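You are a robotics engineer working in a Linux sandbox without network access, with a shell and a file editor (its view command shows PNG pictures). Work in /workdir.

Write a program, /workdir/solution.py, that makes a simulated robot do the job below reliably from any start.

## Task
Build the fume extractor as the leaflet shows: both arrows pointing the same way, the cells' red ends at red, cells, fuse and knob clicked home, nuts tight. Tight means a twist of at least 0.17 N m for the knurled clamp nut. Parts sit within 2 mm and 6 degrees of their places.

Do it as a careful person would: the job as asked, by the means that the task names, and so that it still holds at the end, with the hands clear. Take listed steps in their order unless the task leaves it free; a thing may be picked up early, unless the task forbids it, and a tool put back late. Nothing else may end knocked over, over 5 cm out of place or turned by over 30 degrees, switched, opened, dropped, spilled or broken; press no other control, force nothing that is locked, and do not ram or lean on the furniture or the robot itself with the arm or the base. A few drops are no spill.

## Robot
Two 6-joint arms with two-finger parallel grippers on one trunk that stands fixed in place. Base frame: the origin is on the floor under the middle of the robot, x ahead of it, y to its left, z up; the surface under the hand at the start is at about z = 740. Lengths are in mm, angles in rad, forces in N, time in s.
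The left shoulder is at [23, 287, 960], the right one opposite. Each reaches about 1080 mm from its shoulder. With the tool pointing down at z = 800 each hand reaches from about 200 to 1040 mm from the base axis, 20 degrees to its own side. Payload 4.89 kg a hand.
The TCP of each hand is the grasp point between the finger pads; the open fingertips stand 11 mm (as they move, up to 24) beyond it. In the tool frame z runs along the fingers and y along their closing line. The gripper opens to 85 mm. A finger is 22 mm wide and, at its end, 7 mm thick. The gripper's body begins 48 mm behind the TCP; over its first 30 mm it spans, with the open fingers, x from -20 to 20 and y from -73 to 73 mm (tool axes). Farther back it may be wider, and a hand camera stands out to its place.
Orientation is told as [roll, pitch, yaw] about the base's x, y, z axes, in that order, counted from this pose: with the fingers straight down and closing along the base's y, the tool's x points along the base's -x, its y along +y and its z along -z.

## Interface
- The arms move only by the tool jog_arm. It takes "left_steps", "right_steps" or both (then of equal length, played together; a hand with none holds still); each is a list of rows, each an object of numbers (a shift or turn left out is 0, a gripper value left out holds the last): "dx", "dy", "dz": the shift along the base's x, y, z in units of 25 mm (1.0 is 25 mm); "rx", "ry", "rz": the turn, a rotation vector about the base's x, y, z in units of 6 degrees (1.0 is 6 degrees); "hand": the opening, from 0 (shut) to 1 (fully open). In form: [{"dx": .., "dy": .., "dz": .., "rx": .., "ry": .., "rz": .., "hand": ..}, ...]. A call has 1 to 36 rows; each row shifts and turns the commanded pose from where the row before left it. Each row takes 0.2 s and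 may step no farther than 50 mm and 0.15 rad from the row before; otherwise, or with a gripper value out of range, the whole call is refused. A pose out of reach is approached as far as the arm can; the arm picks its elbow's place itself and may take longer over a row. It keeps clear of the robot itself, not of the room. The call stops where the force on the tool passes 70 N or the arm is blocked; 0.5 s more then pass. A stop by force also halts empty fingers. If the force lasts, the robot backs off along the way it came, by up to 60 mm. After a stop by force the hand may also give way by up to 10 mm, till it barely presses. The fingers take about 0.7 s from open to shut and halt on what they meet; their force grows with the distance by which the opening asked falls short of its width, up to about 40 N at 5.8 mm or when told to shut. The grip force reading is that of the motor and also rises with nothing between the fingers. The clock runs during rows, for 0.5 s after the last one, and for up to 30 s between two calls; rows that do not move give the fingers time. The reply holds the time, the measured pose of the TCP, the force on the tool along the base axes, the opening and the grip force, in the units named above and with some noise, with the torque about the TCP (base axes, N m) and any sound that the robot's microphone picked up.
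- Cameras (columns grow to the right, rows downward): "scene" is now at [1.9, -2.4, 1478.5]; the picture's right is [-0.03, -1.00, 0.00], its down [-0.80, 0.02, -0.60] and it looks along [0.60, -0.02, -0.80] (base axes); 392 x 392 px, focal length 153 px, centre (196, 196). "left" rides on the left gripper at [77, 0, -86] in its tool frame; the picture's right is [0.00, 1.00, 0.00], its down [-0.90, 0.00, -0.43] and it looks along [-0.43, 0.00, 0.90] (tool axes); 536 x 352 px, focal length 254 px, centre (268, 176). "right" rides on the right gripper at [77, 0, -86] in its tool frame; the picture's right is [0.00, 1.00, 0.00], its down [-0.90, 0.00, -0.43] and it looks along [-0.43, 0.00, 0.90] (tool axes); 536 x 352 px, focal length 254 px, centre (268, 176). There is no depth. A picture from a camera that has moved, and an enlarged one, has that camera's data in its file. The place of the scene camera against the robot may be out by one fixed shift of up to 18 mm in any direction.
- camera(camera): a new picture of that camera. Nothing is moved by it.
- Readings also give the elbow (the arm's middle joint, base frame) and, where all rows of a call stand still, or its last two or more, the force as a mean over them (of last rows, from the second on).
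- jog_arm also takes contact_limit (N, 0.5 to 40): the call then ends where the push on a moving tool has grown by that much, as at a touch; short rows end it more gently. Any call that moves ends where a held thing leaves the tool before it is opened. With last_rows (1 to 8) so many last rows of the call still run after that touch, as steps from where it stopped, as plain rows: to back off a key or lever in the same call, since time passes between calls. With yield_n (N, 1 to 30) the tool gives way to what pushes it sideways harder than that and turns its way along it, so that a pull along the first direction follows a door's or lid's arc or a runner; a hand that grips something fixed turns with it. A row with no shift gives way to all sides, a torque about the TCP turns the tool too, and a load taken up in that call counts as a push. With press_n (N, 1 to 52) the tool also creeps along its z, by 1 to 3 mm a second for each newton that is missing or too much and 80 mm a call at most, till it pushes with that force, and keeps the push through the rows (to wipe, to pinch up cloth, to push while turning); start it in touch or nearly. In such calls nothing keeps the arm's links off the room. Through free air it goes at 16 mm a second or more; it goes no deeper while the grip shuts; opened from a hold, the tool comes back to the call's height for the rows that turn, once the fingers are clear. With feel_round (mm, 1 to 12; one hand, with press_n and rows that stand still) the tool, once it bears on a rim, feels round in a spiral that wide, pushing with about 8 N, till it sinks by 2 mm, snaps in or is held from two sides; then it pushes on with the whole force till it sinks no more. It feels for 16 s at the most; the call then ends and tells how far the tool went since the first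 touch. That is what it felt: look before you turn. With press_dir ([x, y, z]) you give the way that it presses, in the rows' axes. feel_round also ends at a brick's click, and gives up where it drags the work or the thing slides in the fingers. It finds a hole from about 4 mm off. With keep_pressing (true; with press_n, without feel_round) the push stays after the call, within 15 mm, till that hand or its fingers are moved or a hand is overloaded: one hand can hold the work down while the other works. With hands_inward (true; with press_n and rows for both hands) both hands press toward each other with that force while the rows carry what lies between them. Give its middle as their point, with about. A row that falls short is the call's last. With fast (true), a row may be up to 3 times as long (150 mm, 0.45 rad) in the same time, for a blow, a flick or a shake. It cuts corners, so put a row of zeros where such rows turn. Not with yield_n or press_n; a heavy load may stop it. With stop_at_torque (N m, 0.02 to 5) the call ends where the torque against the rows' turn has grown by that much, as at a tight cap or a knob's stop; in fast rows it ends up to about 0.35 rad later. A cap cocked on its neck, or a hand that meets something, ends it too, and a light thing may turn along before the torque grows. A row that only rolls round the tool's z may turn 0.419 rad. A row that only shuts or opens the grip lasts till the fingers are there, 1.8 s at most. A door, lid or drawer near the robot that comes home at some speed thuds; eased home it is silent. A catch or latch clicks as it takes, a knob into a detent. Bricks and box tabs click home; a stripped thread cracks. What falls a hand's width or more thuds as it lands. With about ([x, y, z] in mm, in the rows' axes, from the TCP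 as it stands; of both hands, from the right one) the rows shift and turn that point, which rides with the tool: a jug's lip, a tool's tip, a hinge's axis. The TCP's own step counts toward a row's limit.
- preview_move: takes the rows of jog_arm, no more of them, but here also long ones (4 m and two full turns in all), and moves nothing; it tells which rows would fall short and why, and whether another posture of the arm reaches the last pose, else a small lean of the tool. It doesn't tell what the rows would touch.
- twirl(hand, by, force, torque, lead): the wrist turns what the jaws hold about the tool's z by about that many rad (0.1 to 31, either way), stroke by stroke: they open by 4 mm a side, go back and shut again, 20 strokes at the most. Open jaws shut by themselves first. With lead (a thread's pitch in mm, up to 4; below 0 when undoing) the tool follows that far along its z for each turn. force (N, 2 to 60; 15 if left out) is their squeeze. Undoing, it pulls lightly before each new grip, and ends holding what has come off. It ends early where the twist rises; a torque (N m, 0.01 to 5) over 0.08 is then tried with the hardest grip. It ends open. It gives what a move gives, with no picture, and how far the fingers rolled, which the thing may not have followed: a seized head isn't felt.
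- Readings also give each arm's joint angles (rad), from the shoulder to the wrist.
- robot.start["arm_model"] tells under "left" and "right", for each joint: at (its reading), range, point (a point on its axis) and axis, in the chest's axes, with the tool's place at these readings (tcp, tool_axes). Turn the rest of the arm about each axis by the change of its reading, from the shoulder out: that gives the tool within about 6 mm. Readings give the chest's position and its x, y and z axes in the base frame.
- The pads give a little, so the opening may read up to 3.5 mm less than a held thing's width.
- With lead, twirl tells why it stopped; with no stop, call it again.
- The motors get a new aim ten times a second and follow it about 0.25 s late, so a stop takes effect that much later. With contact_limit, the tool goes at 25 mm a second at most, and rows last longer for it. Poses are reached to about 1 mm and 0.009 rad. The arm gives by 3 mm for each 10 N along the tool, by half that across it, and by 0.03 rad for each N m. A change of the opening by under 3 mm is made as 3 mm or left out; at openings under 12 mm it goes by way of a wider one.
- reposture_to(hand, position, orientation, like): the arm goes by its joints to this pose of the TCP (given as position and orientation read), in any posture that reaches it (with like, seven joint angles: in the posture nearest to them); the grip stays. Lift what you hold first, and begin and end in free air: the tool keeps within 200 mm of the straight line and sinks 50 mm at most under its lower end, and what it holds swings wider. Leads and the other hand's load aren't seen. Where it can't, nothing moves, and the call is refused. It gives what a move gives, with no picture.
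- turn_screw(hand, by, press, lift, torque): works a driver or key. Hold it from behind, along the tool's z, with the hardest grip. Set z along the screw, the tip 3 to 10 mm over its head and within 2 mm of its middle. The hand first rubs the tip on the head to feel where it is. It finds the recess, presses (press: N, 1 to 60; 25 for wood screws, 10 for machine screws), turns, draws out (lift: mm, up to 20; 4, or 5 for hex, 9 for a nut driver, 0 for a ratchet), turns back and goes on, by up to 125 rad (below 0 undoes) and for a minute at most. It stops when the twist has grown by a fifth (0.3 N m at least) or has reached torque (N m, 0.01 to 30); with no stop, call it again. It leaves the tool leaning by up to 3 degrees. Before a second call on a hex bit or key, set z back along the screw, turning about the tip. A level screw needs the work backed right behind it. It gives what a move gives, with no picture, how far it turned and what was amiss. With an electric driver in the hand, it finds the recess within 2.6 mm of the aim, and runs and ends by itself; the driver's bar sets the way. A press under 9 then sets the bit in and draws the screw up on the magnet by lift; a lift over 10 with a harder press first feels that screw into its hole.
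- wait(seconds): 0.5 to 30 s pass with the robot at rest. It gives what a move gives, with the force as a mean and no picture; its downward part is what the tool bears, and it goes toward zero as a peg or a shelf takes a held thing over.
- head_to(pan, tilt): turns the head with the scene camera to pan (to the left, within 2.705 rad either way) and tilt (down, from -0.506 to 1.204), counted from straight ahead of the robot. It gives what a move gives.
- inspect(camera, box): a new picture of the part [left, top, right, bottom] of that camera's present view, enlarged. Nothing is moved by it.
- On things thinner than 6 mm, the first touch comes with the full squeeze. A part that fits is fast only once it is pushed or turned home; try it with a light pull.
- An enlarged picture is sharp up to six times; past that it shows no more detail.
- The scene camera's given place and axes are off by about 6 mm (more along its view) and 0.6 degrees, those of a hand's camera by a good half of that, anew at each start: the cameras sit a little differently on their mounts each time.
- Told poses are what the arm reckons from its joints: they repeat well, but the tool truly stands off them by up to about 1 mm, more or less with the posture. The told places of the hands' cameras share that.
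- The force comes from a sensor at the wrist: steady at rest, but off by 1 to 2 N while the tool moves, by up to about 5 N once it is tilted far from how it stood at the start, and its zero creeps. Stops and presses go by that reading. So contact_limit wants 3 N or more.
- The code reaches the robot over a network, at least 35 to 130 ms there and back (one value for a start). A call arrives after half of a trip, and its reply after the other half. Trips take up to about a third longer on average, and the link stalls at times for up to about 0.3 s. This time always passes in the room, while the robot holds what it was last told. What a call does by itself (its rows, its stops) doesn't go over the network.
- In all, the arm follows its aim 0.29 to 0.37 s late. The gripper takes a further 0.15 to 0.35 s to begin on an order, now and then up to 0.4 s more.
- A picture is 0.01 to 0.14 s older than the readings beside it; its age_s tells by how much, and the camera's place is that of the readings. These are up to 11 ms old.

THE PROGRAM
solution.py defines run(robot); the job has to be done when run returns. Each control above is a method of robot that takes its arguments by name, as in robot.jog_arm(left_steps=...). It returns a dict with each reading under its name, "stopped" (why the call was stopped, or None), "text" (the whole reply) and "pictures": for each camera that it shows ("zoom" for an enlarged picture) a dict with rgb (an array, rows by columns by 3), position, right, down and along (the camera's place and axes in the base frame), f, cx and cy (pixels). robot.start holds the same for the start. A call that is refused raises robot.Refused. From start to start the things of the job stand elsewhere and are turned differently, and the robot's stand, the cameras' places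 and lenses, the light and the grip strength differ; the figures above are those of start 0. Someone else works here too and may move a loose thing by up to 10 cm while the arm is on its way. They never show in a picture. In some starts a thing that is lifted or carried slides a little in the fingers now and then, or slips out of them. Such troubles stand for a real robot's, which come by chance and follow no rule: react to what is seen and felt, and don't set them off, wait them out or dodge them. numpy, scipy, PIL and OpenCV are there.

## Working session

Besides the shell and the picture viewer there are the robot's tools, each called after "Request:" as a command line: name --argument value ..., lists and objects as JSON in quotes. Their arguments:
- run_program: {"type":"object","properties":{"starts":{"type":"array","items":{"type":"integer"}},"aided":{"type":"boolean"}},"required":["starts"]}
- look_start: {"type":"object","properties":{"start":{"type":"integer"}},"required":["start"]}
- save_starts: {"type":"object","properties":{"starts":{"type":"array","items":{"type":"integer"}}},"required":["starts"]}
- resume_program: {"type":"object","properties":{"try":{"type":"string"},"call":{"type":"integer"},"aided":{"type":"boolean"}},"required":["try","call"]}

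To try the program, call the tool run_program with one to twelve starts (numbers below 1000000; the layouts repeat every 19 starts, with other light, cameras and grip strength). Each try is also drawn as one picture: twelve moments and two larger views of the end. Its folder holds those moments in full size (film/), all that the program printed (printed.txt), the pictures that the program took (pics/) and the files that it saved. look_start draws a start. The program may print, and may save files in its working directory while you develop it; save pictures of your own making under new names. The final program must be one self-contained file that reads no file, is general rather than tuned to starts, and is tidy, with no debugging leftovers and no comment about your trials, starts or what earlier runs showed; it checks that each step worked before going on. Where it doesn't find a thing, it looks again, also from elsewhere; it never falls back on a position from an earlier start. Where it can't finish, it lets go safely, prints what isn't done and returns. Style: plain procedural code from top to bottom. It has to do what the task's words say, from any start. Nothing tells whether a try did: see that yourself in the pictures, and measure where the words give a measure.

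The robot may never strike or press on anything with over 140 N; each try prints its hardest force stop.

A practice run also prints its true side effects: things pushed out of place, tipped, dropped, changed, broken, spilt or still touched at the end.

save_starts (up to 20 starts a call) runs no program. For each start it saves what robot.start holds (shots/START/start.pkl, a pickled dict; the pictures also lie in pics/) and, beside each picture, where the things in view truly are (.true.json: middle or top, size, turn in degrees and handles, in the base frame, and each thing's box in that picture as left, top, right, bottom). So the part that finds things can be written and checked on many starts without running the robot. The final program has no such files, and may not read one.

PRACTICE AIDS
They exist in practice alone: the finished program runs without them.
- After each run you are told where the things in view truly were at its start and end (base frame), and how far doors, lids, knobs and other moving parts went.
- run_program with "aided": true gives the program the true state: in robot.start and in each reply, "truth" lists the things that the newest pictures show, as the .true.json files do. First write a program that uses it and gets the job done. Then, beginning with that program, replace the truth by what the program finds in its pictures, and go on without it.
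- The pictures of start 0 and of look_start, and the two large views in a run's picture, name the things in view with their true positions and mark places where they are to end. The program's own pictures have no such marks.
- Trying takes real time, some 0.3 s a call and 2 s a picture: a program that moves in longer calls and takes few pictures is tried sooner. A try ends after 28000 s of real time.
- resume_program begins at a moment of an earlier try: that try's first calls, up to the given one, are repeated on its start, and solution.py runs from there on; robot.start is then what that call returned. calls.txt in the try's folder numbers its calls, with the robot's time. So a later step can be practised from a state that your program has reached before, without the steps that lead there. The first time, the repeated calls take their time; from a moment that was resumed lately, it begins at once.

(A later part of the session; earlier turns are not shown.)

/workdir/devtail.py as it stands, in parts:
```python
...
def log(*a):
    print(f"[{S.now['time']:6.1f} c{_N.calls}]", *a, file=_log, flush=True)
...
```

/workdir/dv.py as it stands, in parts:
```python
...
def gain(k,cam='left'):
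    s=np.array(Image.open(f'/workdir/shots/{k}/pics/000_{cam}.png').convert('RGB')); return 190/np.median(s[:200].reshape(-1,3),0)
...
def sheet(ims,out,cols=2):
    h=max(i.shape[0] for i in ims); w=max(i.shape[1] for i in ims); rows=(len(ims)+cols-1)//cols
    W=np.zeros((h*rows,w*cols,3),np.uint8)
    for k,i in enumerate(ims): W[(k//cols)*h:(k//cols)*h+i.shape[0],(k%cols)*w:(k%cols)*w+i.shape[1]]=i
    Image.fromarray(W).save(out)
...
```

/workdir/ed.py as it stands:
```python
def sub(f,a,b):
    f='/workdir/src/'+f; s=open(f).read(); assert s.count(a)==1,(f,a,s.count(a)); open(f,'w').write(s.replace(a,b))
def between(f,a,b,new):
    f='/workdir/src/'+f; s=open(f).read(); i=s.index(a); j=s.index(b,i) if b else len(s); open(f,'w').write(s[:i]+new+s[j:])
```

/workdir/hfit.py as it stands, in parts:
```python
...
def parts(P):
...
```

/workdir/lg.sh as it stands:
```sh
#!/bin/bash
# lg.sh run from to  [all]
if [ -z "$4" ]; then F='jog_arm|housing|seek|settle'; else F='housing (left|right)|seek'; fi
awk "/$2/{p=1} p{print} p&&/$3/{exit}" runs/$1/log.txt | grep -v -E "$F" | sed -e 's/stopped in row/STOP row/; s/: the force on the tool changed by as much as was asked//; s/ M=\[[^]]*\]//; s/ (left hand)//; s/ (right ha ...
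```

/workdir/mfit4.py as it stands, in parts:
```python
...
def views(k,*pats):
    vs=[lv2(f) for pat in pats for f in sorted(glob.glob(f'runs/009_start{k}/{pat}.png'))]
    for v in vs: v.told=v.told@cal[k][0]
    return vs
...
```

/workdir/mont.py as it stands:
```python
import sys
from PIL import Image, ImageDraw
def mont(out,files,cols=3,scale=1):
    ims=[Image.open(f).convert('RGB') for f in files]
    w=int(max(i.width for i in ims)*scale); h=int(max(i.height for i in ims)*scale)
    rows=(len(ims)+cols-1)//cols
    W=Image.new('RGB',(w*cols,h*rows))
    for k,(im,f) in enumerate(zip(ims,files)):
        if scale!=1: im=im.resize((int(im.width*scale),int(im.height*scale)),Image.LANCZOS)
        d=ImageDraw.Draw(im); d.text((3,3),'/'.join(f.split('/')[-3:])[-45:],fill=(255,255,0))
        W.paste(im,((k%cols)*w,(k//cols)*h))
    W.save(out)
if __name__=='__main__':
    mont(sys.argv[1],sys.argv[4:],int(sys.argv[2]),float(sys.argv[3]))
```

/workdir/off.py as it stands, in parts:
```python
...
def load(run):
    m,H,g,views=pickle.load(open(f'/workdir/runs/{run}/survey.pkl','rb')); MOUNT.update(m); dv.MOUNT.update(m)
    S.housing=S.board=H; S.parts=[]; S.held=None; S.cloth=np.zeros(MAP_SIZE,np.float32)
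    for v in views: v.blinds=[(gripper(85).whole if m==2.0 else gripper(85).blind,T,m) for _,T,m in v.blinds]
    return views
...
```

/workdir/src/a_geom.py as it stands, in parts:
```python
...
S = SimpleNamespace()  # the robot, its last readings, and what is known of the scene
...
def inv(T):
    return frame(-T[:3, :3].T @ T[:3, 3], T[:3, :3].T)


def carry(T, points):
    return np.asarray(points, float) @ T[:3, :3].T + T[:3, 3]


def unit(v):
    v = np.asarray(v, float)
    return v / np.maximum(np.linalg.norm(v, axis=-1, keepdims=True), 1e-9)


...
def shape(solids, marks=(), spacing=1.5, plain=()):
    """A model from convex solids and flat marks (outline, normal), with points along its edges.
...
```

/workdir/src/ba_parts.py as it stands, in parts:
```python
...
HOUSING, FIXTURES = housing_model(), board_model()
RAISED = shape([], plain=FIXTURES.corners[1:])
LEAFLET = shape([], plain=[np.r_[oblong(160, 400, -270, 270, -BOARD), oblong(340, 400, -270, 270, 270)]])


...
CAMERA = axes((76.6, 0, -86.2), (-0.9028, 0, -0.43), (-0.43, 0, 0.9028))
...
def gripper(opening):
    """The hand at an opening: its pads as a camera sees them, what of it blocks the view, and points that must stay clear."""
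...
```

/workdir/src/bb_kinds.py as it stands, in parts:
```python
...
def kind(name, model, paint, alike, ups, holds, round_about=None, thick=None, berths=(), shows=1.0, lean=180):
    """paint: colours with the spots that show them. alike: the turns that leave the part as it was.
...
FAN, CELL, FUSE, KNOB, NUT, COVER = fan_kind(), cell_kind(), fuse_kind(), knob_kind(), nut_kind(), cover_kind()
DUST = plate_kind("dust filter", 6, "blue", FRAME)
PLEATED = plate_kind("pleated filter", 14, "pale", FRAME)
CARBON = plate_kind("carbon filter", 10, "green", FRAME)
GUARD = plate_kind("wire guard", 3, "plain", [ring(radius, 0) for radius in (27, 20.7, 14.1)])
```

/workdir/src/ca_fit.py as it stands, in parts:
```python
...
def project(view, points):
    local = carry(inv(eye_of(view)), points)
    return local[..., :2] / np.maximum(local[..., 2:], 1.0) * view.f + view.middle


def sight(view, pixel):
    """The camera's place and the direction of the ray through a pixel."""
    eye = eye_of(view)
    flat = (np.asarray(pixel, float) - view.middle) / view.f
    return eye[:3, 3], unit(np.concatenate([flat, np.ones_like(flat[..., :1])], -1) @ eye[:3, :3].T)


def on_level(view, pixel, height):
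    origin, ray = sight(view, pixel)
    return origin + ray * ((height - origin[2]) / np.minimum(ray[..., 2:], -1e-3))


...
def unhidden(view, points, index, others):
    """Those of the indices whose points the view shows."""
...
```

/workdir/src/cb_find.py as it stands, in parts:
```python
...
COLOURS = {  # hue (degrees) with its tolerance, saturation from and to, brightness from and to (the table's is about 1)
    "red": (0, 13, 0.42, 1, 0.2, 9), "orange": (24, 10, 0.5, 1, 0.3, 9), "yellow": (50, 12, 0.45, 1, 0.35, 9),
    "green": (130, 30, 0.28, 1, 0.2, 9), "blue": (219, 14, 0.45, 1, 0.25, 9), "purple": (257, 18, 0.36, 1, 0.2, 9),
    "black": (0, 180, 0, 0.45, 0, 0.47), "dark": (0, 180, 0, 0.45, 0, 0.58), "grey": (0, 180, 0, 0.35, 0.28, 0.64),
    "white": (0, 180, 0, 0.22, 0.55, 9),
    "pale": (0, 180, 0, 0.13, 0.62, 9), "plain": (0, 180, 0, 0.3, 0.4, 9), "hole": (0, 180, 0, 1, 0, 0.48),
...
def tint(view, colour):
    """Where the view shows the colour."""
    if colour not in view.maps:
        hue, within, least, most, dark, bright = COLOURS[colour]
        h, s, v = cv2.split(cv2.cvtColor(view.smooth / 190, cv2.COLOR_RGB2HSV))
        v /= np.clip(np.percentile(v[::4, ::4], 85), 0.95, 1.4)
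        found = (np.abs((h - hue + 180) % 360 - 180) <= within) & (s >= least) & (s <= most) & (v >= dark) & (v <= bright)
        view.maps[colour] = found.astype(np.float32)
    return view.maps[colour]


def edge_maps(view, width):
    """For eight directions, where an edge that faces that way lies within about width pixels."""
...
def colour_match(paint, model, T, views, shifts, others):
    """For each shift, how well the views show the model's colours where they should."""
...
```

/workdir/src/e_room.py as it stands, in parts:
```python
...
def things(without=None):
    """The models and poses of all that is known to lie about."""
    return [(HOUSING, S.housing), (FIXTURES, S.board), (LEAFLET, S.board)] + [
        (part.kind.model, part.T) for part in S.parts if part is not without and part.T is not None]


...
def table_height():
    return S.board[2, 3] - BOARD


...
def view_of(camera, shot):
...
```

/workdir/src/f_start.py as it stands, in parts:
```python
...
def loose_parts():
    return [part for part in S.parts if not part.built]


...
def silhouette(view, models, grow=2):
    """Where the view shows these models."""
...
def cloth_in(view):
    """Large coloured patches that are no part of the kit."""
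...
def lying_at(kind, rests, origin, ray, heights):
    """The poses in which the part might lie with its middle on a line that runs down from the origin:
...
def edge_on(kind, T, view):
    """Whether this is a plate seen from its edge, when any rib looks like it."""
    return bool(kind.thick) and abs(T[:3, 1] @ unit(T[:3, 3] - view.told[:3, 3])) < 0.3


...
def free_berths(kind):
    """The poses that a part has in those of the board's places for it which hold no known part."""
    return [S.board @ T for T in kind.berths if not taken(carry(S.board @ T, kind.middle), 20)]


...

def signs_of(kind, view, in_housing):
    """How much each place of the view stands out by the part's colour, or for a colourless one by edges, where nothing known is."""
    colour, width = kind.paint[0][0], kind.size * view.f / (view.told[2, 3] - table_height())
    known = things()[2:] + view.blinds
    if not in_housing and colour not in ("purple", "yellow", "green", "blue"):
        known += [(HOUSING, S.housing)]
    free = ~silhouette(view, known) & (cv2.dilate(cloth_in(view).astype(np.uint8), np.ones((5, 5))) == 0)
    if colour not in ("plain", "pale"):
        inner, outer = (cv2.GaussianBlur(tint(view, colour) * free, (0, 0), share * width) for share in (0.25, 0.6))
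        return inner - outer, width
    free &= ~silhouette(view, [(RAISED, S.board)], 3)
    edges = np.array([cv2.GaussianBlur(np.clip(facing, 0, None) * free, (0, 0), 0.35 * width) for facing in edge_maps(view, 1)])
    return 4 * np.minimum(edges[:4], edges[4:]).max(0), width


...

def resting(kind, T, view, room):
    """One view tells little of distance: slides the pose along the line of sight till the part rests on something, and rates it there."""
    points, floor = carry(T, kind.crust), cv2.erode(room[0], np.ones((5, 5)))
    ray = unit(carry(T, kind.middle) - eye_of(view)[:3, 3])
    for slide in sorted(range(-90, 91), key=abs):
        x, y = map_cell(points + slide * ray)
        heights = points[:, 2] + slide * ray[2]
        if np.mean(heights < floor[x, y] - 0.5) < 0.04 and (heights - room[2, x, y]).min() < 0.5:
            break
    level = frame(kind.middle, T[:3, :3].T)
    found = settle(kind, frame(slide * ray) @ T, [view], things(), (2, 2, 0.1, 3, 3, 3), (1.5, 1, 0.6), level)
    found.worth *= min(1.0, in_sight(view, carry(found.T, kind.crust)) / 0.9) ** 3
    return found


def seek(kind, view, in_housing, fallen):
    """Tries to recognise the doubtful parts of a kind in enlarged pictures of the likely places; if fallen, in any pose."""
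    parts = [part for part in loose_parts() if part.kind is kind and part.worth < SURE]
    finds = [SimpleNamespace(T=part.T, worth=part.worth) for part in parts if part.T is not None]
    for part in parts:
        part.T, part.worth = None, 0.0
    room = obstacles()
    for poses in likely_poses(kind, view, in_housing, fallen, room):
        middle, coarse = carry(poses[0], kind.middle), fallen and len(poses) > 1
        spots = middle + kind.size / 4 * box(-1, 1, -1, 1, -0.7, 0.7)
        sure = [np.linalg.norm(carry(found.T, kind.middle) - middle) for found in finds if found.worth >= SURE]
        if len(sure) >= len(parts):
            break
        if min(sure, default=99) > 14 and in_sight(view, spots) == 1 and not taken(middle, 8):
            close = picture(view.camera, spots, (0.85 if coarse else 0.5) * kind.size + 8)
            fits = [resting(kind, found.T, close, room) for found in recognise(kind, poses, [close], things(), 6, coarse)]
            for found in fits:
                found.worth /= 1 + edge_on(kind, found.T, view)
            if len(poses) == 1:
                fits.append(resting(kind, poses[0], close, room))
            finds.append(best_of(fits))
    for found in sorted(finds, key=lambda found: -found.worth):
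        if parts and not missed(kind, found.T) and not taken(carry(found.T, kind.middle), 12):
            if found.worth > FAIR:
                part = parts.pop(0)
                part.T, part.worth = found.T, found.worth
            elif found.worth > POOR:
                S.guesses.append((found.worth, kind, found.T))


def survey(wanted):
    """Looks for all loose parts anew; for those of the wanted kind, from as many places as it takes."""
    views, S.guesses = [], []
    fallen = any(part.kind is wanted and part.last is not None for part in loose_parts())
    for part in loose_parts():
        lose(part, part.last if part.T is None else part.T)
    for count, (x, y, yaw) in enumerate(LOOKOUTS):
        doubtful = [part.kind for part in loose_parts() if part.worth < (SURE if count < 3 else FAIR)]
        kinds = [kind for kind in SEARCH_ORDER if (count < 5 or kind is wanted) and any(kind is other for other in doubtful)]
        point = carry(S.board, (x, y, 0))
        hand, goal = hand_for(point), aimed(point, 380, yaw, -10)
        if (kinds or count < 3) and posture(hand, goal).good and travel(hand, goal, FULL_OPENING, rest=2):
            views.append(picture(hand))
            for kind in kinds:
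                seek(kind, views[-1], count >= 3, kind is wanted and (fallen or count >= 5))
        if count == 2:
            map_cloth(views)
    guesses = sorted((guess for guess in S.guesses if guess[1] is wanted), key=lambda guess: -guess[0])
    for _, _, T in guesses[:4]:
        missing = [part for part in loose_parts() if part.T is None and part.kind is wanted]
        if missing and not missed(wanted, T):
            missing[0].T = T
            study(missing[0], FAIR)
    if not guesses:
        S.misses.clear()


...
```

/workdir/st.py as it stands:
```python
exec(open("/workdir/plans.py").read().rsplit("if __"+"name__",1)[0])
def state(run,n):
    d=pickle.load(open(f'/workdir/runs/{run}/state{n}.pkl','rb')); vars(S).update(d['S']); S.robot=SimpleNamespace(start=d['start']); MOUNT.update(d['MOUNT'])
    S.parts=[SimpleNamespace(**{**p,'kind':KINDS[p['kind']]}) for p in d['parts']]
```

```bash
cd /workdir && cat > colours.py <<'EOF'
"""offline: colours of the built parts in the last two enlarged pictures of each step"""
exec(open('/workdir/st.py').read())
from PIL import Image
def gather():
    out=[]
    for f in sorted(glob.glob('/workdir/runs/02[2-9]_start*/state1.pkl')+glob.glob('/workdir/runs/01[78]_start*/state1.pkl')):
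        run=f.split('/')[-2]; calls=[l.split() for l in open(f'/workdir/runs/{run}/calls.txt') if l[0].isdigit()]
        zooms=sorted(glob.glob(f'/workdir/runs/{run}/pics/*_zoom.json'),key=lambda s:int(s.split('/')[-1].split('_')[0]))
        insp=[int(c[0]) for c in calls if c[3]=='inspect']
        if len(insp)!=len(zooms): print(run,'mismatch',len(insp),len(zooms))
        built=set()
        for n in range(1,14):
            if not os.path.exists(f'/workdir/runs/{run}/state{n}.pkl'): break
            state(run,n); c=pickle.load(open(f'/workdir/runs/{run}/state{n}.pkl','rb'))['calls']
            new=[i for i,p in enumerate(S.parts) if p.built and i not in built]; built|=set(new)
            k=[i for i,x in enumerate(insp) if x<=c][-3:-1]
            if new and max(k)<len(zooms): out.append((run,n,new[0],[zooms[i] for i in k]))
    return out
def views_of(files):
    vs=[]
    for j in files:
        d=json.load(open(j)); d['rgb']=np.array(Image.open(j[:-4]+'png'))[...,:3]; v=view_of(S.working,d); v.blinds=[]; vs.append(v)
    return vs
if __name__=='__main__':
    res={}
    for run,n,i,files in gather():
        state(run,n); p=S.parts[i]; vs=views_of(files); o=things(p)
        for g,paint in enumerate(p.kind.paint):
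            if p.kind is FAN and g>4: continue
            c=colour_match([paint],p.kind.model,p.T,vs,np.zeros((1,3)),o)[0]
            res.setdefault((p.kind.name,g,paint[0]),[]).append((round(float(c),2),run[-2:]))
    for k,v in res.items():
        a=sorted(v)
        if a[-1][0]>0: print(k,'median',a[len(a)//2][0],'worst',a[:6])
EOF
time python3 colours.py
```

```text
('fan', 0, 'black') median 0.85 worst [(0.82, '49'), (0.82, '51'), (0.83, '39'), (0.83, '46'), (0.84, '38'), (0.84, '41')]
('fan', 2, 'black') median 0.0 worst [(0.0, '38'), (0.0, '39'), (0.0, '40'), (0.0, '41'), (0.0, '42'), (0.0, '43')]
('fan', 3, 'white') median 1.0 worst [(0.0, '53'), (1.0, '38'), (1.0, '39'), (1.0, '40'), (1.0, '41'), (1.0, '42')]
('fan', 4, 'black') median 1.0 worst [(1.0, '38'), (1.0, '39'), (1.0, '40'), (1.0, '41'), (1.0, '42'), (1.0, '43')]
('dust filter', 0, 'blue') median 0.88 worst [(0.67, '54'), (0.84, '41'), (0.84, '51'), (0.85, '44'), (0.86, '46'), (0.86, '53')]
('pleated filter', 0, 'pale') median 0.77 worst [(0.67, '48'), (0.67, '51'), (0.7, '47'), (0.74, '49'), (0.75, '52'), (0.76, '39')]
('carbon filter', 0, 'green') median 0.96 worst [(0.92, '40'), (0.93, '42'), (0.93, '43'), (0.93, '47'), (0.94, '48'), (0.94, '54')]
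('wire guard', 0, 'plain') median 0.86 worst [(0.81, '40'), (0.81, '47'), (0.83, '39'), (0.83, '44'), (0.83, '48'), (0.83, '51')]
('cell', 0, 'purple') median 0.82 worst [(0.65, '38'), (0.66, '40'), (0.66, '44'), (0.66, '50'), (0.66, '52'), (0.66, '55')]
('cell', 1, 'red') median 0.89 worst [(0.82, '55'), (0.83, '40'), (0.85, '38'), (0.85, '41'), (0.85, '43'), (0.85, '48')]
('fuse', 0, 'yellow') median 0.98 worst [(0.64, '44'), (0.85, '48'), (0.87, '49'), (0.88, '43'), (0.9, '50'), (0.92, '42')]
('knob', 0, 'red') median 0.99 worst [(0.95, '52'), (0.96, '46'), (0.96, '51'), (0.97, '39'), (0.97, '55'), (0.98, '54')]
('knob', 1, 'red') median 1.0 worst [(1.0, '38'), (1.0, '39'), (1.0, '40'), (1.0, '41'), (1.0, '42'), (1.0, '43')]
('cover', 0, 'grey') median 0.99 worst [(0.96, '44'), (0.97, '41'), (0.97, '42'), (0.97, '49'), (0.98, '40'), (0.98, '47')]
('nut', 0, 'dark') median 0.99 worst [(0.94, '42'), (0.96, '38'), (0.96, '42'), (0.96, '48'), (0.96, '54'), (0.97, '38')]
real	0m17.494s
user	0m14.607s
sys	0m1.854s
```

```bash
cd /workdir && python3 - <<'EOF'
exec(open('/workdir/ed.py').read())
sub('cb_find.py','''        h, s, v = cv2.split(cv2.cvtColor(view.smooth / 190, cv2.COLOR_RGB2HSV))
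''','''        burnt_out = np.float32(255 * S.gain[view.camera].min())
        h, s, v = cv2.split(cv2.cvtColor(np.minimum(view.smooth, burnt_out) / 190, cv2.COLOR_RGB2HSV))
''')
EOF
cat > /tmp/t.py <<'EOF'
exec(open('/workdir/colours.py').read().split("if __name__")[0])
res={}
for run,n,i,files in gather():
    state(run,n); p=S.parts[i]; vs=views_of(files); o=things(p)
    for g,(col,pts,nor) in enumerate(p.kind.paint):
        if p.kind is FAN and g>4: continue
        rows=[]
        for view in vs:
            P,N=carry(p.T,pts),nor@p.T[:3,:3].T
            idx=unhidden(view,P,np.flatnonzero((unit(view.told[:3,3]-P)*N).sum(1)>0.3),[(p.kind.model,p.T),*o])
            if not len(idx): continue
            hsv=cv2.cvtColor(np.minimum(view.smooth,np.float32(255*S.gain[view.camera].min()))/190,cv2.COLOR_RGB2HSV)
            hsv[...,2]/=np.clip(np.percentile(hsv[::4,::4,2],85),0.95,1.4)
            px=project(view,P[idx]).astype(int); rows.append(hsv[px[:,1],px[:,0]])
        if rows:
            a=np.vstack(rows); a[:,0]=(a[:,0]-COLOURS[col][0]+180)%360-180
            res.setdefault((p.kind.name,g,col),[]).append(np.percentile(a,[20,80],axis=0))
for k,v in res.items():
    v=np.array(v); print(f'{str(k):32s}',COLOURS[k[2]],'\n      low  min',v[:,0].min(0),'med',np.median(v[:,0],0),' high med',np.median(v[:,1],0),'max',v[:,1].max(0))
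EOF
python3 /tmp/t.py; python3 colours.py
```

```text
('fan', 0, 'black')              (0, 180, 0, 0.45, 0, 0.47) 
      low  min [-170.13    0.04    0.11] med [-144.9     0.08    0.13]  high med [16.1   0.46  0.34] max [147.71   0.51   0.36]
('fan', 2, 'black')              (0, 180, 0, 0.45, 0, 0.47) 
      low  min [11.99  0.46  0.18] med [15.27  0.49  0.21]  high med [18.71  0.55  0.23] max [21.85  0.57  0.25]
('fan', 3, 'white')              (0, 180, 0, 0.22, 0.55, 9) 
      low  min [-175.55    0.      1.05] med [20.85  0.    1.31]  high med [180.     0.07   1.35] max [180.     0.11   1.56]
('fan', 4, 'black')              (0, 180, 0, 0.45, 0, 0.47) 
      low  min [-174.14    0.04    0.3 ] med [-145.46    0.08    0.32]  high med [-138.59    0.1     0.36] max [-31.35   0.14   0.37]
('dust filter', 0, 'blue')       (219, 14, 0.45, 1, 0.25, 9) 
      low  min [-3.33  0.46  0.32] med [-0.78  0.55  0.58]  high med [8.4  0.7  1.13] max [18.12  0.71  1.19]
('pleated filter', 0, 'pale')    (0, 180, 0, 0.13, 0.62, 9) 
      low  min [-174.74    0.      0.56] med [-143.74    0.02    0.68]  high med [180.     0.11   1.24] max [180.     0.16   1.34]
('carbon filter', 0, 'green')    (130, 30, 0.28, 1, 0.2, 9) 
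      low  min [-11.14   0.42   0.44] med [-4.82  0.46  0.65]  high med [-1.91  0.49  0.82] max [0.63 0.52 0.89]
('wire guard', 0, 'plain')       (0, 180, 0, 0.3, 0.4, 9) 
      low  min [-175.19    0.06    0.5 ] med [-145.04    0.09    0.7 ]  high med [21.32  0.66  1.02] max [27.75  0.71  1.34]
('cell', 0, 'purple')            (257, 18, 0.36, 1, 0.2, 9) 
      low  min [-1.75  0.49  0.54] med [1.55 0.52 0.65]  high med [11.41  0.56  1.09] max [28.84  0.6   1.12]
('cell', 1, 'red')               (0, 13, 0.42, 1, 0.2, 9) 
      low  min [-1.94  0.66  0.48] med [0.14 0.7  0.72]  high med [3.43 0.8  1.05] max [5.21 0.87 1.15]
('fuse', 0, 'yellow')            (50, 12, 0.45, 1, 0.35, 9) 
      low  min [-3.42  0.31  0.87] med [-0.31  0.65  1.14]  high med [3.23 0.96 1.32] max [13.16  0.99  1.62]
('knob', 0, 'red')               (0, 13, 0.42, 1, 0.2, 9) 
      low  min [-0.38  0.61  0.6 ] med [0.66 0.63 0.67]  high med [1.76 0.76 1.06] max [3.58 0.77 1.1 ]
('knob', 1, 'red')               (0, 13, 0.42, 1, 0.2, 9) 
      low  min [-0.19  0.6   0.88] med [0.67 0.63 0.97]  high med [1.09 0.67 1.08] max [3.62 0.69 1.12]
('cover', 0, 'grey')             (0, 180, 0, 0.35, 0.28, 0.64) 
      low  min [-162.59    0.1     0.4 ] med [-148.82    0.14    0.42]  high med [-144.49    0.16    0.54] max [-137.37    0.18    0.55]
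('nut', 0, 'dark')               (0, 180, 0, 0.45, 0, 0.58) 
      low  min [-173.81    0.04    0.19] med [-151.88    0.08    0.27]  high med [-123.59    0.11    0.45] max [171.96   0.14   0.51]
('fan', 0, 'black') median 0.85 worst [(0.82, '49'), (0.82, '51'), (0.83, '39'), (0.83, '46'), (0.84, '38'), (0.84, '41')]
('fan', 2, 'black') median 0.0 worst [(0.0, '38'), (0.0, '39'), (0.0, '40'), (0.0, '41'), (0.0, '42'), (0.0, '43')]
('fan', 3, 'white') median 1.0 worst [(1.0, '38'), (1.0, '39'), (1.0, '40'), (1.0, '41'), (1.0, '42'), (1.0, '43')]
('fan', 4, 'black') median 1.0 worst [(1.0, '38'), (1.0, '39'), (1.0, '40'), (1.0, '41'), (1.0, '42'), (1.0, '43')]
('dust filter', 0, 'blue') median 0.88 worst [(0.67, '54'), (0.84, '41'), (0.84, '51'), (0.85, '44'), (0.86, '46'), (0.86, '53')]
('pleated filter', 0, 'pale') median 0.79 worst [(0.76, '39'), (0.76, '44'), (0.77, '46'), (0.77, '50'), (0.78, '43'), (0.78, '52')]
('carbon filter', 0, 'green') median 0.96 worst [(0.92, '40'), (0.93, '42'), (0.93, '43'), (0.93, '47'), (0.94, '48'), (0.94, '54')]
('wire guard', 0, 'plain') median 0.86 worst [(0.81, '40'), (0.81, '47'), (0.83, '39'), (0.83, '44'), (0.83, '48'), (0.83, '51')]
('cell', 0, 'purple') median 0.82 worst [(0.65, '38'), (0.66, '40'), (0.66, '44'), (0.66, '50'), (0.66, '52'), (0.66, '55')]
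('cell', 1, 'red') median 0.89 worst [(0.82, '55'), (0.83, '40'), (0.85, '38'), (0.85, '41'), (0.85, '43'), (0.85, '48')]
('fuse', 0, 'yellow') median 0.98 worst [(0.88, '43'), (0.9, '48'), (0.9, '49'), (0.9, '50'), (0.92, '42'), (0.92, '44')]
('knob', 0, 'red') median 0.99 worst [(0.95, '52'), (0.96, '46'), (0.96, '51'), (0.97, '39'), (0.97, '55'), (0.98, '54')]
('knob', 1, 'red') median 1.0 worst [(1.0, '38'), (1.0, '39'), (1.0, '40'), (1.0, '41'), (1.0, '42'), (1.0, '43')]
('cover', 0, 'grey') median 0.99 worst [(0.96, '44'), (0.97, '41'), (0.97, '42'), (0.97, '49'), (0.98, '40'), (0.98, '47')]
('nut', 0, 'dark') median 0.99 worst [(0.94, '42'), (0.96, '38'), (0.96, '42'), (0.96, '48'), (0.96, '54'), (0.97, '38')]
```

```bash
cd /workdir && python3 - <<'EOF'
exec(open('/workdir/ed.py').read())
between('cb_find.py','    "red": (0, 13','\n\ndef tint','''    "red": (0, 13, 0.42, 1, 0.2, 9), "orange": (24, 10, 0.5, 1, 0.3, 9), "yellow": (52, 14, 0.4, 1, 0.35, 9),
    "green": (130, 30, 0.28, 1, 0.2, 9), "blue": (222, 17, 0.42, 1, 0.22, 9), "purple": (263, 23, 0.36, 1, 0.2, 9),
    "black": (0, 180, 0, 0.45, 0, 0.47), "dark": (0, 180, 0, 0.45, 0, 0.6), "grey": (0, 180, 0, 0.35, 0.28, 0.64),
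    "white": (0, 180, 0, 0.28, 0.55, 9), "pale": (0, 180, 0, 0.15, 0.6, 9), "plain": (0, 180, 0, 0.3, 0.4, 9),
    "hole": (0, 180, 0, 1, 0, 0.48), "cloth": (0, 180, 0.35, 1, 0.1, 9)}
''')
EOF
W=190 ./lg.sh 022_start50 '======= far nut' 'done far' | grep -v -E "recognise.* 0\.[0-9]s" | head -90; grep -n "seek nut" runs/022_start50/log.txt | tail -60 | awk '$0~/at \[ *(1[0-9]|[0-9])\./' | cut -c1-170 | head -20
```

```text
[1479.2 c778] ======= far nut
[1479.2 c778] >> study nut
[1493.6 c783] recognise nut 2 w 0.91 sup 0.92 col 0.99 n 332 at [-192.93 -210.39   -1.8 ] up [-0. -0.  1.] 2.1s o268_r_nut.jpg
[1493.6 c783] << study True
[1493.6 c783] plan nut 0.2s cost 9.3 left hold 1/10 take 2.5 short 0 wide 35
[1493.6 c783] >> take nut
[1515.2 c791] << take True
[1515.2 c791] >> put_in nut
[1521.6 c794] DROPPED nut
[1521.6 c794] << put_in False
[1521.6 c794] >> put_down nut
[1525.5 c797] << put_down None
[1525.5 c797] >> study nut
[1532.0 c801] recognise nut 2 w 0.21 sup 0.29 col 0.73 n 316 at [35.1  23.83 95.49] up [ 1.   -0.06  0.02] 2.6s o272_r_nut.jpg
[1532.0 c801] recognise nut 2 w 0.43 sup 0.49 col 0.86 n 156 at [32.55  9.25 78.96] up [-0.49  0.87  0.01] 13.0s o273_r_nut.jpg
[1551.1 c805] recognise nut 2 w 0.28 sup 0.32 col 0.87 n 271 at [21.86  7.77 78.9 ] up [-0.72  0.69  0.04] 1.9s o276_r_nut.jpg
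[1551.1 c805] recognise nut 2 w 0.36 sup 0.36 col 0.98 n 199 at [13.9  -1.98 84.72] up [-0.45 -0.42  0.79] 6.9s o277_r_nut.jpg
[1551.1 c805] << study False
[1551.1 c805] >> survey nut
[1616.9 c830] << survey None
[1616.9 c830] >> study nut
[1651.7 c834] recognise nut 2 w 0.79 sup 0.79 col 1.00 n 318 at [ -8.34 -57.16  76.87] up [ 0. -0.  1.] 2.5s o288_r_nut.jpg
[1651.7 c834] recognise nut 2 w 0.79 sup 0.79 col 1.00 n 318 at [ -8.35 -57.16  76.87] up [ 0. -0.  1.] 11.4s o289_r_nut.jpg
[1670.5 c838] recognise nut 2 w 0.80 sup 0.80 col 1.00 n 319 at [ -8.26 -57.11  76.63] up [ 0.   -0.01  1.  ] 1.1s o291_r_nut.jpg
[1670.5 c838] recognise nut 2 w 0.81 sup 0.81 col 1.00 n 325 at [ -8.26 -57.1   76.64] up [ 0.01 -0.    1.  ] 2.4s o292_r_nut.jpg
[1670.5 c838] recognise nut 2 w 0.81 sup 0.81 col 1.00 n 319 at [ -8.26 -57.11  76.62] up [ 0.   -0.01  1.  ] 9.7s o293_r_nut.jpg
[1670.5 c838] << study False
[1670.5 c838] >> survey nut
[1736.8 c862] << survey None
[1736.8 c862] >> study nut
[1770.1 c866] recognise nut 2 w 0.24 sup 0.37 col 0.67 n 304 at [-76.69 169.03  20.8 ] up [ 0.98 -0.18 -0.01] 2.5s o302_r_nut.jpg
[1770.1 c866] recognise nut 2 w 0.39 sup 0.54 col 0.72 n 65 at [-77.89 164.14  -7.02] up [ 0.96 -0.07 -0.26] 9.8s o303_r_nut.jpg
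[1770.1 c866] << study False
[1770.1 c866] >> survey nut
[1838.1 c891] << survey None
[1838.1 c891] >> study nut
[1872.9 c895] recognise nut 2 w 0.18 sup 0.56 col 0.32 n 183 at [ 31.04 -68.    46.4 ] up [ 0.55  0.77 -0.33] 3.1s o313_r_nut.jpg
[1872.9 c895] recognise nut 2 w 0.64 sup 0.69 col 1.00 n 56 at [ 36.63 -59.99  59.33] up [ 0.54  0.69 -0.49] 8.2s o314_r_nut.jpg
[1892.3 c899] recognise nut 2 w 0.02 sup 0.23 col 0.07 n 150 at [ 36.41 -76.25  80.94] up [ 1.   -0.01 -0.01] 2.7s o317_r_nut.jpg
[1892.3 c899] recognise nut 2 w 0.21 sup 0.57 col 1.00 n 22 at [  2.07 -55.05  63.57] up [ 0.3  -0.74  0.6 ] 8.6s o318_r_nut.jpg
[1892.3 c899] << study False
[1892.3 c899] >> survey nut
[1956.1 c923] << survey None
[1956.1 c923] >> study nut
[1991.0 c927] recognise nut 2 w 0.79 sup 0.79 col 0.99 n 311 at [ -8.37 -57.05  76.96] up [ 0.   -0.01  1.  ] 2.6s o326_r_nut.jpg
[1991.0 c927] recognise nut 2 w 0.79 sup 0.79 col 1.00 n 303 at [ -8.36 -57.04  76.96] up [ 0. -0.  1.] 8.7s o327_r_nut.jpg
[2009.9 c931] recognise nut 2 w 0.82 sup 0.82 col 1.00 n 319 at [ -8.43 -57.2   76.84] up [ 0.   -0.01  1.  ] 2.4s o330_r_nut.jpg
[2009.9 c931] recognise nut 2 w 0.78 sup 0.78 col 1.00 n 315 at [ -8.44 -57.21  76.83] up [-0.   -0.01  1.  ] 8.2s o331_r_nut.jpg
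[2009.9 c931] << study False
[2009.9 c931] >> survey nut
[2111.9 c965] << survey None
[2111.9 c965] >> study nut
[2142.7 c969] recognise nut 2 w 0.49 sup 0.59 col 0.83 n 147 at [-68.22 -66.2   17.13] up [ 1.   -0.05 -0.03] 2.9s o339_r_nut.jpg
[2142.7 c969] recognise nut 2 w 0.70 sup 0.77 col 0.92 n 88 at [-64.88 -66.61  13.97] up [-0.02 -0.09 -1.  ] 9.7s o340_r_nut.jpg
[2162.7 c975] recognise nut 2 w 0.31 sup 0.43 col 0.73 n 298 at [-80.28 -64.99  36.22] up [ 0.97 -0.09 -0.24] 2.0s o343_r_nut.jpg
[2162.7 c975] recognise nut 2 w 0.45 sup 0.52 col 0.87 n 220 at [-78.71 -63.16  46.7 ] up [ 0.94 -0.02 -0.34] 7.1s o344_r_nut.jpg
[2162.7 c975] << study True
[2162.7 c975] plan nut 0.2s None
[2162.7 c975] >> rearrange nut
[2162.7 c975] plan nut 0.3s None
[2162.7 c975] plan nut 0.4s cost 26.9 right hold 7/10 take 10.3 short 2 wide 35
[2162.7 c975] >> take nut
[2185.4 c983] << take False
[2185.4 c983] << rearrange True
[2185.4 c983] >> survey nut
[2244.9 c1006] << survey None
[2244.9 c1006] >> study nut
[2279.2 c1010] recognise nut 2 w 0.22 sup 0.36 col 0.62 n 121 at [-79.66 153.74   0.65] up [0.91 0.24 0.35] 2.3s o359_r_nut.jpg
[2279.2 c1010] recognise nut 2 w 0.23 sup 0.36 col 0.63 n 310 at [-76.83 169.4   21.7 ] up [ 0.96 -0.29 -0.01] 8.9s o360_r_nut.jpg
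[2279.2 c1010] << study False
[2279.2 c1010] ======= done far nut False []
1354:[1926.2 c914] seek nut w 0.00 sup 0.00 col 0.00 n 0 at [  15.78 -153.68    9.56] up [-0.7  -0.61  0.37] 
1404:[2111.9 c961] seek nut w 0.21 sup 0.66 col 0.31 n 162 at [ 17.05 143.69  12.16] up [-0.35  0.72 -0.6 ] 
1453:[2215.9 c997] seek nut w 0.00 sup 0.00 col 0.00 n 0 at [  16.2  -152.31    9.78] up [-0.54 -0.77  0.34] 
```

```bash
cd /workdir && python3 mont.py /tmp/m.jpg 1 0.75 runs/022_start50/o273_r_nut.jpg runs/022_start50/o277_r_nut.jpg runs/022_start50/o344_r_nut.jpg
```

```text
(no output)
```

View /tmp/m.jpg

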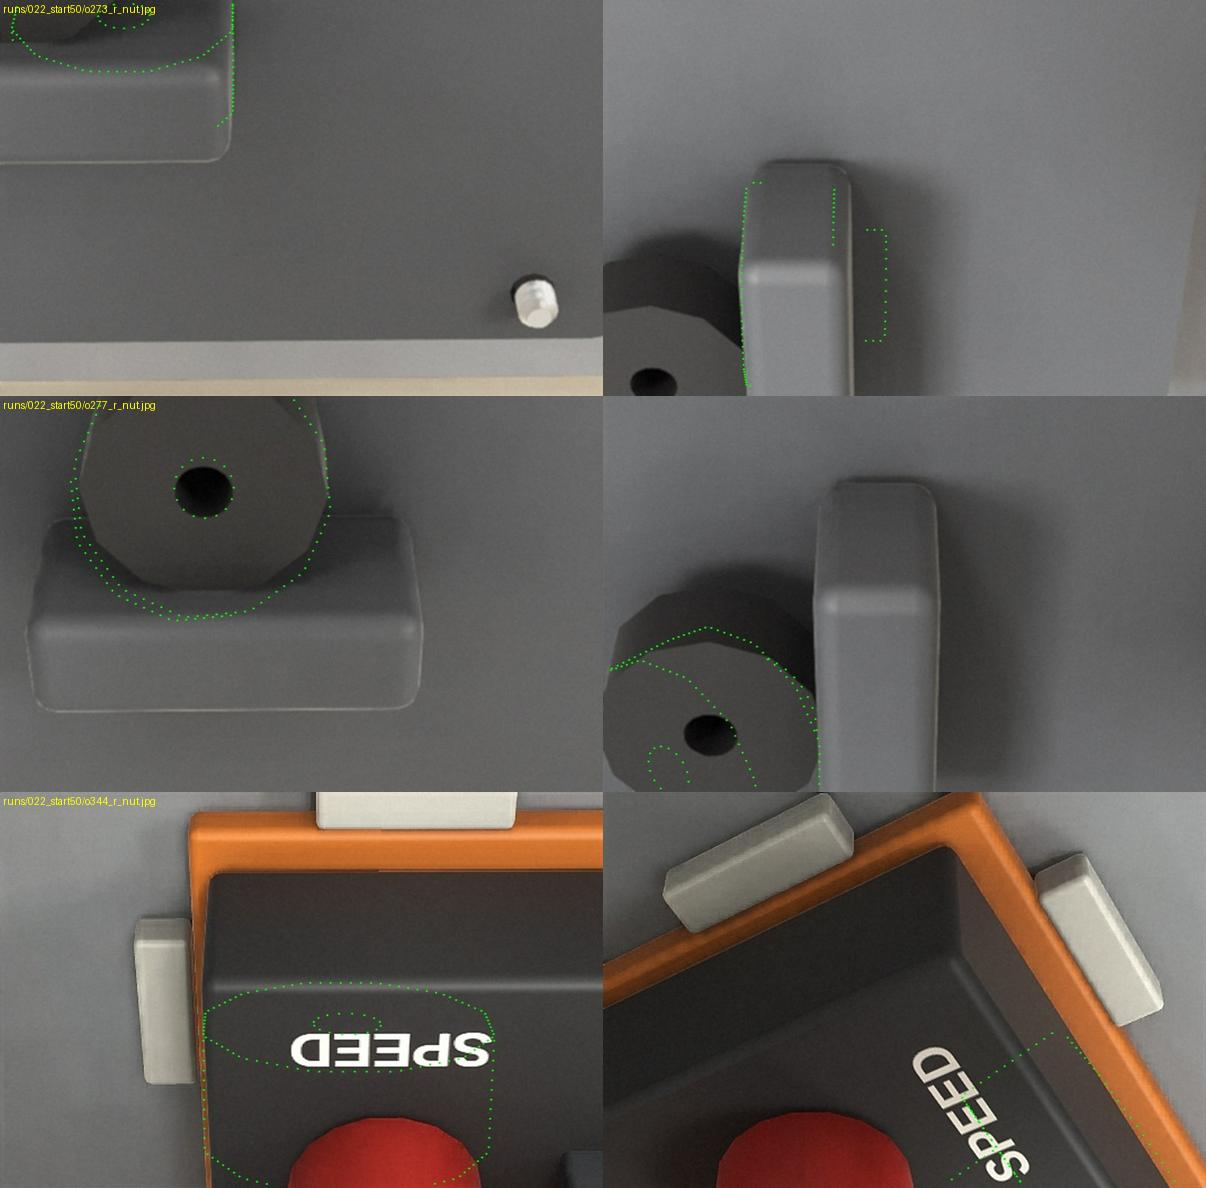

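```bash
cd /workdir && cat > /tmp/t.py <<'EOF'
exec(open('/workdir/colours.py').read().split("if __name__")[0])
run='022_start50'; state(run,12)
files=[f for f in sorted(glob.glob(f'/workdir/runs/{run}/pics/*t.json'),key=lambda s:int(s.split('/')[-1].split('_')[0]))][-10:]
true=carry(S.housing,(14,-2,77)); ims=[]
for p in loose_parts(): p.T=None
BAY=shape([],plain=[c for c in HOUSING.corners[1:] if c[:,0].mean()<-15])
for j in files:
    cam='left' if 'left' in j.split('/')[-1] else 'right'
    d=json.load(open(j)); d['rgb']=np.array(Image.open(j[:-4]+'png'))[...,:3]; view=view_of(cam,d); view.blinds=[(gripper(85).blind,view.told@inv(CAMERA),1.0)]
    width=NUT.size*view.f/(view.told[2,3]-table_height())
    known=[t for t in things()[2:] if t[0] is not COVER.model]
    plates=[t for t in known if any(t[0] is k.model for k in (FAN,DUST,PLEATED,CARBON,GUARD))]
    free=~silhouette(view,[t for t in known]+view.blinds+[(BAY,S.housing)])
    free|=silhouette(view,[t for t in things() if t[0] is COVER.model],0)&~silhouette(view,[t for t in things() if t[0] is NUT.model]+view.blinds)
    free&=(cv2.dilate(cloth_in(view).astype(np.uint8),np.ones((5,5)))==0)
    dark=-np.log(view.smooth.max(2)+5); f=free.astype(np.float32)
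    blur=lambda a,s:cv2.GaussianBlur(a,(0,0),s*width)
    inner,outer=(blur(dark*f,s)/(blur(f,s)+1e-3) for s in (0.25,0.6))
    signs=(inner-outer)*blur(f,0.25)**2*tint(view,'dark')
    pk=[(signs[v,u],u,v) for v,u in np.argwhere((signs>0.03)&(signs==cv2.dilate(signs,np.ones((int(0.6*width),)*2))))]
    pk=[p for p in pk if -410<carry(inv(S.board),on_level(view,(p[1],p[2]),table_height()+15))[0]<220]
    pk.sort(reverse=True); t=project(view,true)
    rank=[(i,round(float(p[0]),2)) for i,p in enumerate(pk) if np.hypot(p[1]-t[0],p[2]-t[1])<0.7*width]
    print(j[-14:],len(pk),rank,[round(float(p[0]),2) for p in pk[:8]])
    im=np.ascontiguousarray(view.rgb.copy()); im[~free]=im[~free]//2+np.array([0,0,100],np.uint8)
    for i,p in enumerate(pk[:10]): cv2.putText(im,str(i),(int(p[1])-3,int(p[2])+3),0,0.4,(0,255,0),1)
    ims.append(im)
dv.sheet(ims[:9],'/tmp/m.png',3)
EOF
python3 /tmp/t.py
```

```text
967_right.json 39 [(0, 0.61)] [0.61, 0.17, 0.17, 0.17, 0.16, 0.15, 0.11, 0.11]
974_right.json 32 [(0, 0.27), (1, 0.25)] [0.27, 0.25, 0.24, 0.18, 0.17, 0.14, 0.13, 0.12]
/983_left.json 25 [(0, 0.42)] [0.42, 0.28, 0.26, 0.22, 0.2, 0.17, 0.16, 0.16]
001_right.json 41 [(0, 0.64)] [0.64, 0.19, 0.19, 0.16, 0.15, 0.14, 0.14, 0.11]
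008_right.json 34 [(0, 0.27), (1, 0.25)] [0.27, 0.25, 0.23, 0.23, 0.17, 0.16, 0.14, 0.13]
1017_left.json 24 [(0, 0.41)] [0.41, 0.29, 0.26, 0.19, 0.17, 0.17, 0.17, 0.17]
026_right.json 56 [(0, 0.43), (4, 0.21)] [0.43, 0.29, 0.26, 0.22, 0.21, 0.15, 0.13, 0.13]
053_right.json 40 [(0, 0.62)] [0.62, 0.19, 0.18, 0.16, 0.15, 0.14, 0.13, 0.1]
060_right.json 32 [(0, 0.27), (1, 0.26)] [0.27, 0.26, 0.25, 0.23, 0.19, 0.17, 0.13, 0.13]
1070_left.json 22 [(0, 0.43)] [0.43, 0.25, 0.24, 0.21, 0.2, 0.17, 0.16, 0.15]
```

View /tmp/m.png

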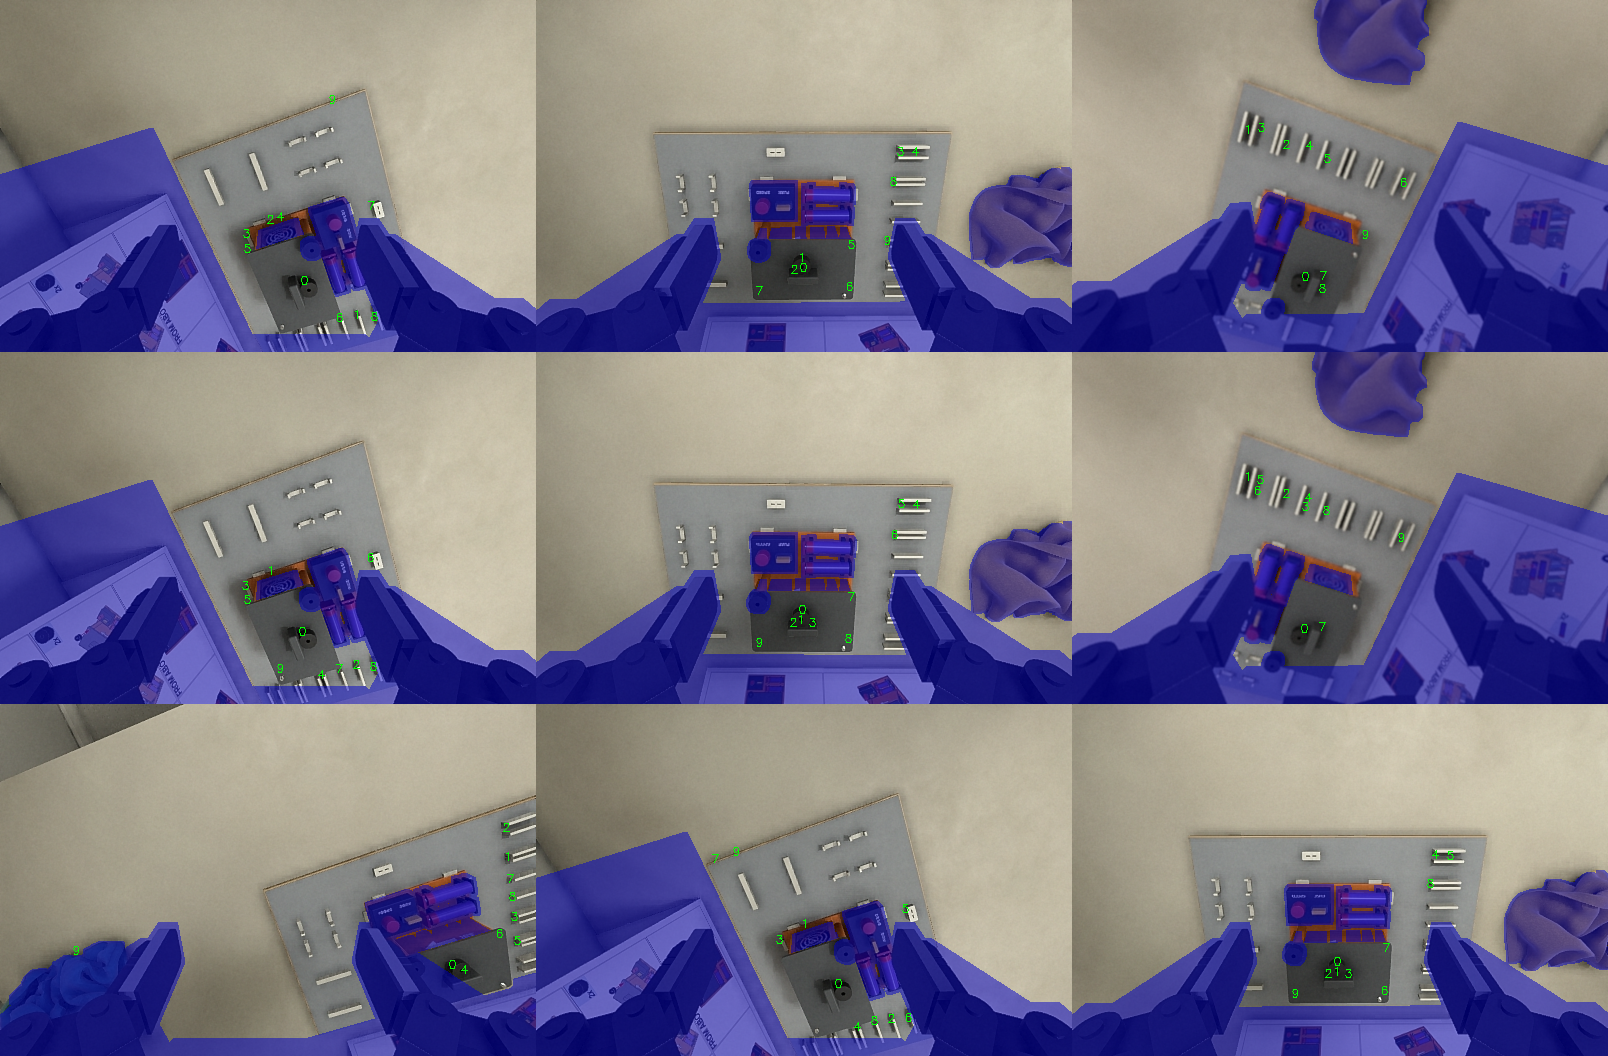

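```bash
cd /workdir && cat > /tmp/e3.py <<'EOF'
exec(open('/workdir/ed.py').read())
sub('ba_parts.py','''RAISED = shape([], plain=FIXTURES.corners[1:])
''','''RAISED = shape([], plain=FIXTURES.corners[1:])
ELECTRICS = shape([], plain=[solid for solid in HOUSING.corners if solid[:, 0].max() < -15])
''')
between('f_start.py','def signs_of(kind','def resting(kind','''def unexplained(kind, view, depth):
    """Where the view shows nothing known that could be taken for such a part.
    depth: 0 leaves out the housing, 1 only its dark electrics when a nut is looked for, 2 nothing of it."""
    alike, covers = ([thing for thing in things() if thing[0] is other.model] for other in (kind, COVER))
    known = silhouette(view, [*alike, (LEAFLET, S.board), *view.blinds]) | (cv2.dilate(np.uint8(cloth_in(view)), np.ones((5, 5))) > 0)
    if kind in (CELL, FUSE, CARBON, DUST):
        return ~known
    housing = [(HOUSING, S.housing)] if depth == 0 else [(ELECTRICS, S.housing)] if depth == 1 and kind is NUT else []
    return ~known & (~silhouette(view, things()[3:] + housing) | (silhouette(view, covers, 0) & (depth > 0)))


def signs_of(kind, view, depth, width):
    """How much each place of the view stands out like a part this wide: by colour, by darkness or by edges."""
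    free = unexplained(kind, view, depth)

    def blurred(image, share):
        return cv2.GaussianBlur(np.float32(image * free), (0, 0), share * width)

    if kind is NUT:
        inner, outer = (blurred(np.log(view.smooth.max(2) + 5), share) / (blurred(1, share) + 1e-3) for share in (0.25, 0.6))
        return (outer - inner) * blurred(1, 0.25) ** 2 * tint(view, "dark")
    if kind not in (GUARD, PLEATED):
        return blurred(tint(view, kind.paint[0][0]), 0.25) - blurred(tint(view, kind.paint[0][0]), 0.6)
    free &= ~silhouette(view, [(RAISED, S.board)], 3)
    edges = np.array([blurred(np.clip(facing, 0, None), 0.35) for facing in edge_maps(view, 1)])
    return 4 * np.minimum(edges[:4], edges[4:]).max(0)


def likely_poses(kind, view, depth, fallen, room):
    """Sets of rough poses to try: where such a part was last or is kept, then the places where the view suggests one."""
    width = kind.size * view.f / (view.told[2, 3] - table_height())
    signs, peaks = signs_of(kind, view, depth, width), []
    lasts = [part.last for part in loose_parts() if part.kind is kind and part.last is not None]
    yield from ([T] for T in lasts + free_berths(kind))
    for v, u in np.argwhere((signs > 0.03) & (signs == cv2.dilate(signs, np.ones((int(0.6 * width),) * 2)))):
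        place = on_level(view, (u + 0.5, v + 0.5), table_height() + 15)
        x, y, _ = carry(inv(S.board), place)
        away = min((np.linalg.norm(place[:2] - T[:2, 3]) for T in lasts), default=0)
        if -410 < x < 220 and abs(y) < 450:
            peaks.append((signs[v, u] * np.exp(-(away / 300) ** 2), (u + 0.5, v + 0.5)))
    for _, pixel in sorted(peaks, reverse=True)[:0 if kind.thick and not lasts and not depth else 5]:
        poses = lying_at(kind, kind.tumbles if fallen else kind.rests, *sight(view, pixel), room[0])
        yield [T for T in poses if not edge_on(kind, T, view)] or poses


''')
sub('f_start.py','def seek(kind, view, in_housing, fallen):','def seek(kind, view, depth, fallen):')
sub('f_start.py','for poses in likely_poses(kind, view, in_housing, fallen, room):','for poses in likely_poses(kind, view, depth, fallen, room):')
sub('f_start.py','''                seek(kind, views[-1], count >= 3, kind is wanted and (fallen or count >= 5))
''','''                anyhow = kind is wanted and (fallen or count >= 5)
                seek(kind, views[-1], (anyhow or count >= 3) + (count >= 5), anyhow)
''')
EOF
python3 /tmp/e3.py; grep -n "SimpleNamespace(name=name, model" -A4 src/bb_kinds.py; python3 - <<'EOF'
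from types import SimpleNamespace as N
import numpy as np
a=N(name='a',x=np.zeros(3)); b=N(name='b',x=np.zeros(3))
try: print(a in (b,a))
except Exception as e: print('ERR',e)
EOF
```

```text
63:    return SimpleNamespace(name=name, model=model, paint=paint, alike=alike, ups=ups, holds=holds,
64-                           rests=distinct(level, alike, 6), tumbles=distinct(tumbled, alike, np.clip(1150 / size, 12, 22)),
65-                           round_about=round_about, thick=thick, berths=berths, shows=shows, middle=middle, size=size,
66-                           crust=crust(model.corners, min(4.0, size / 10)))
67-
True
```

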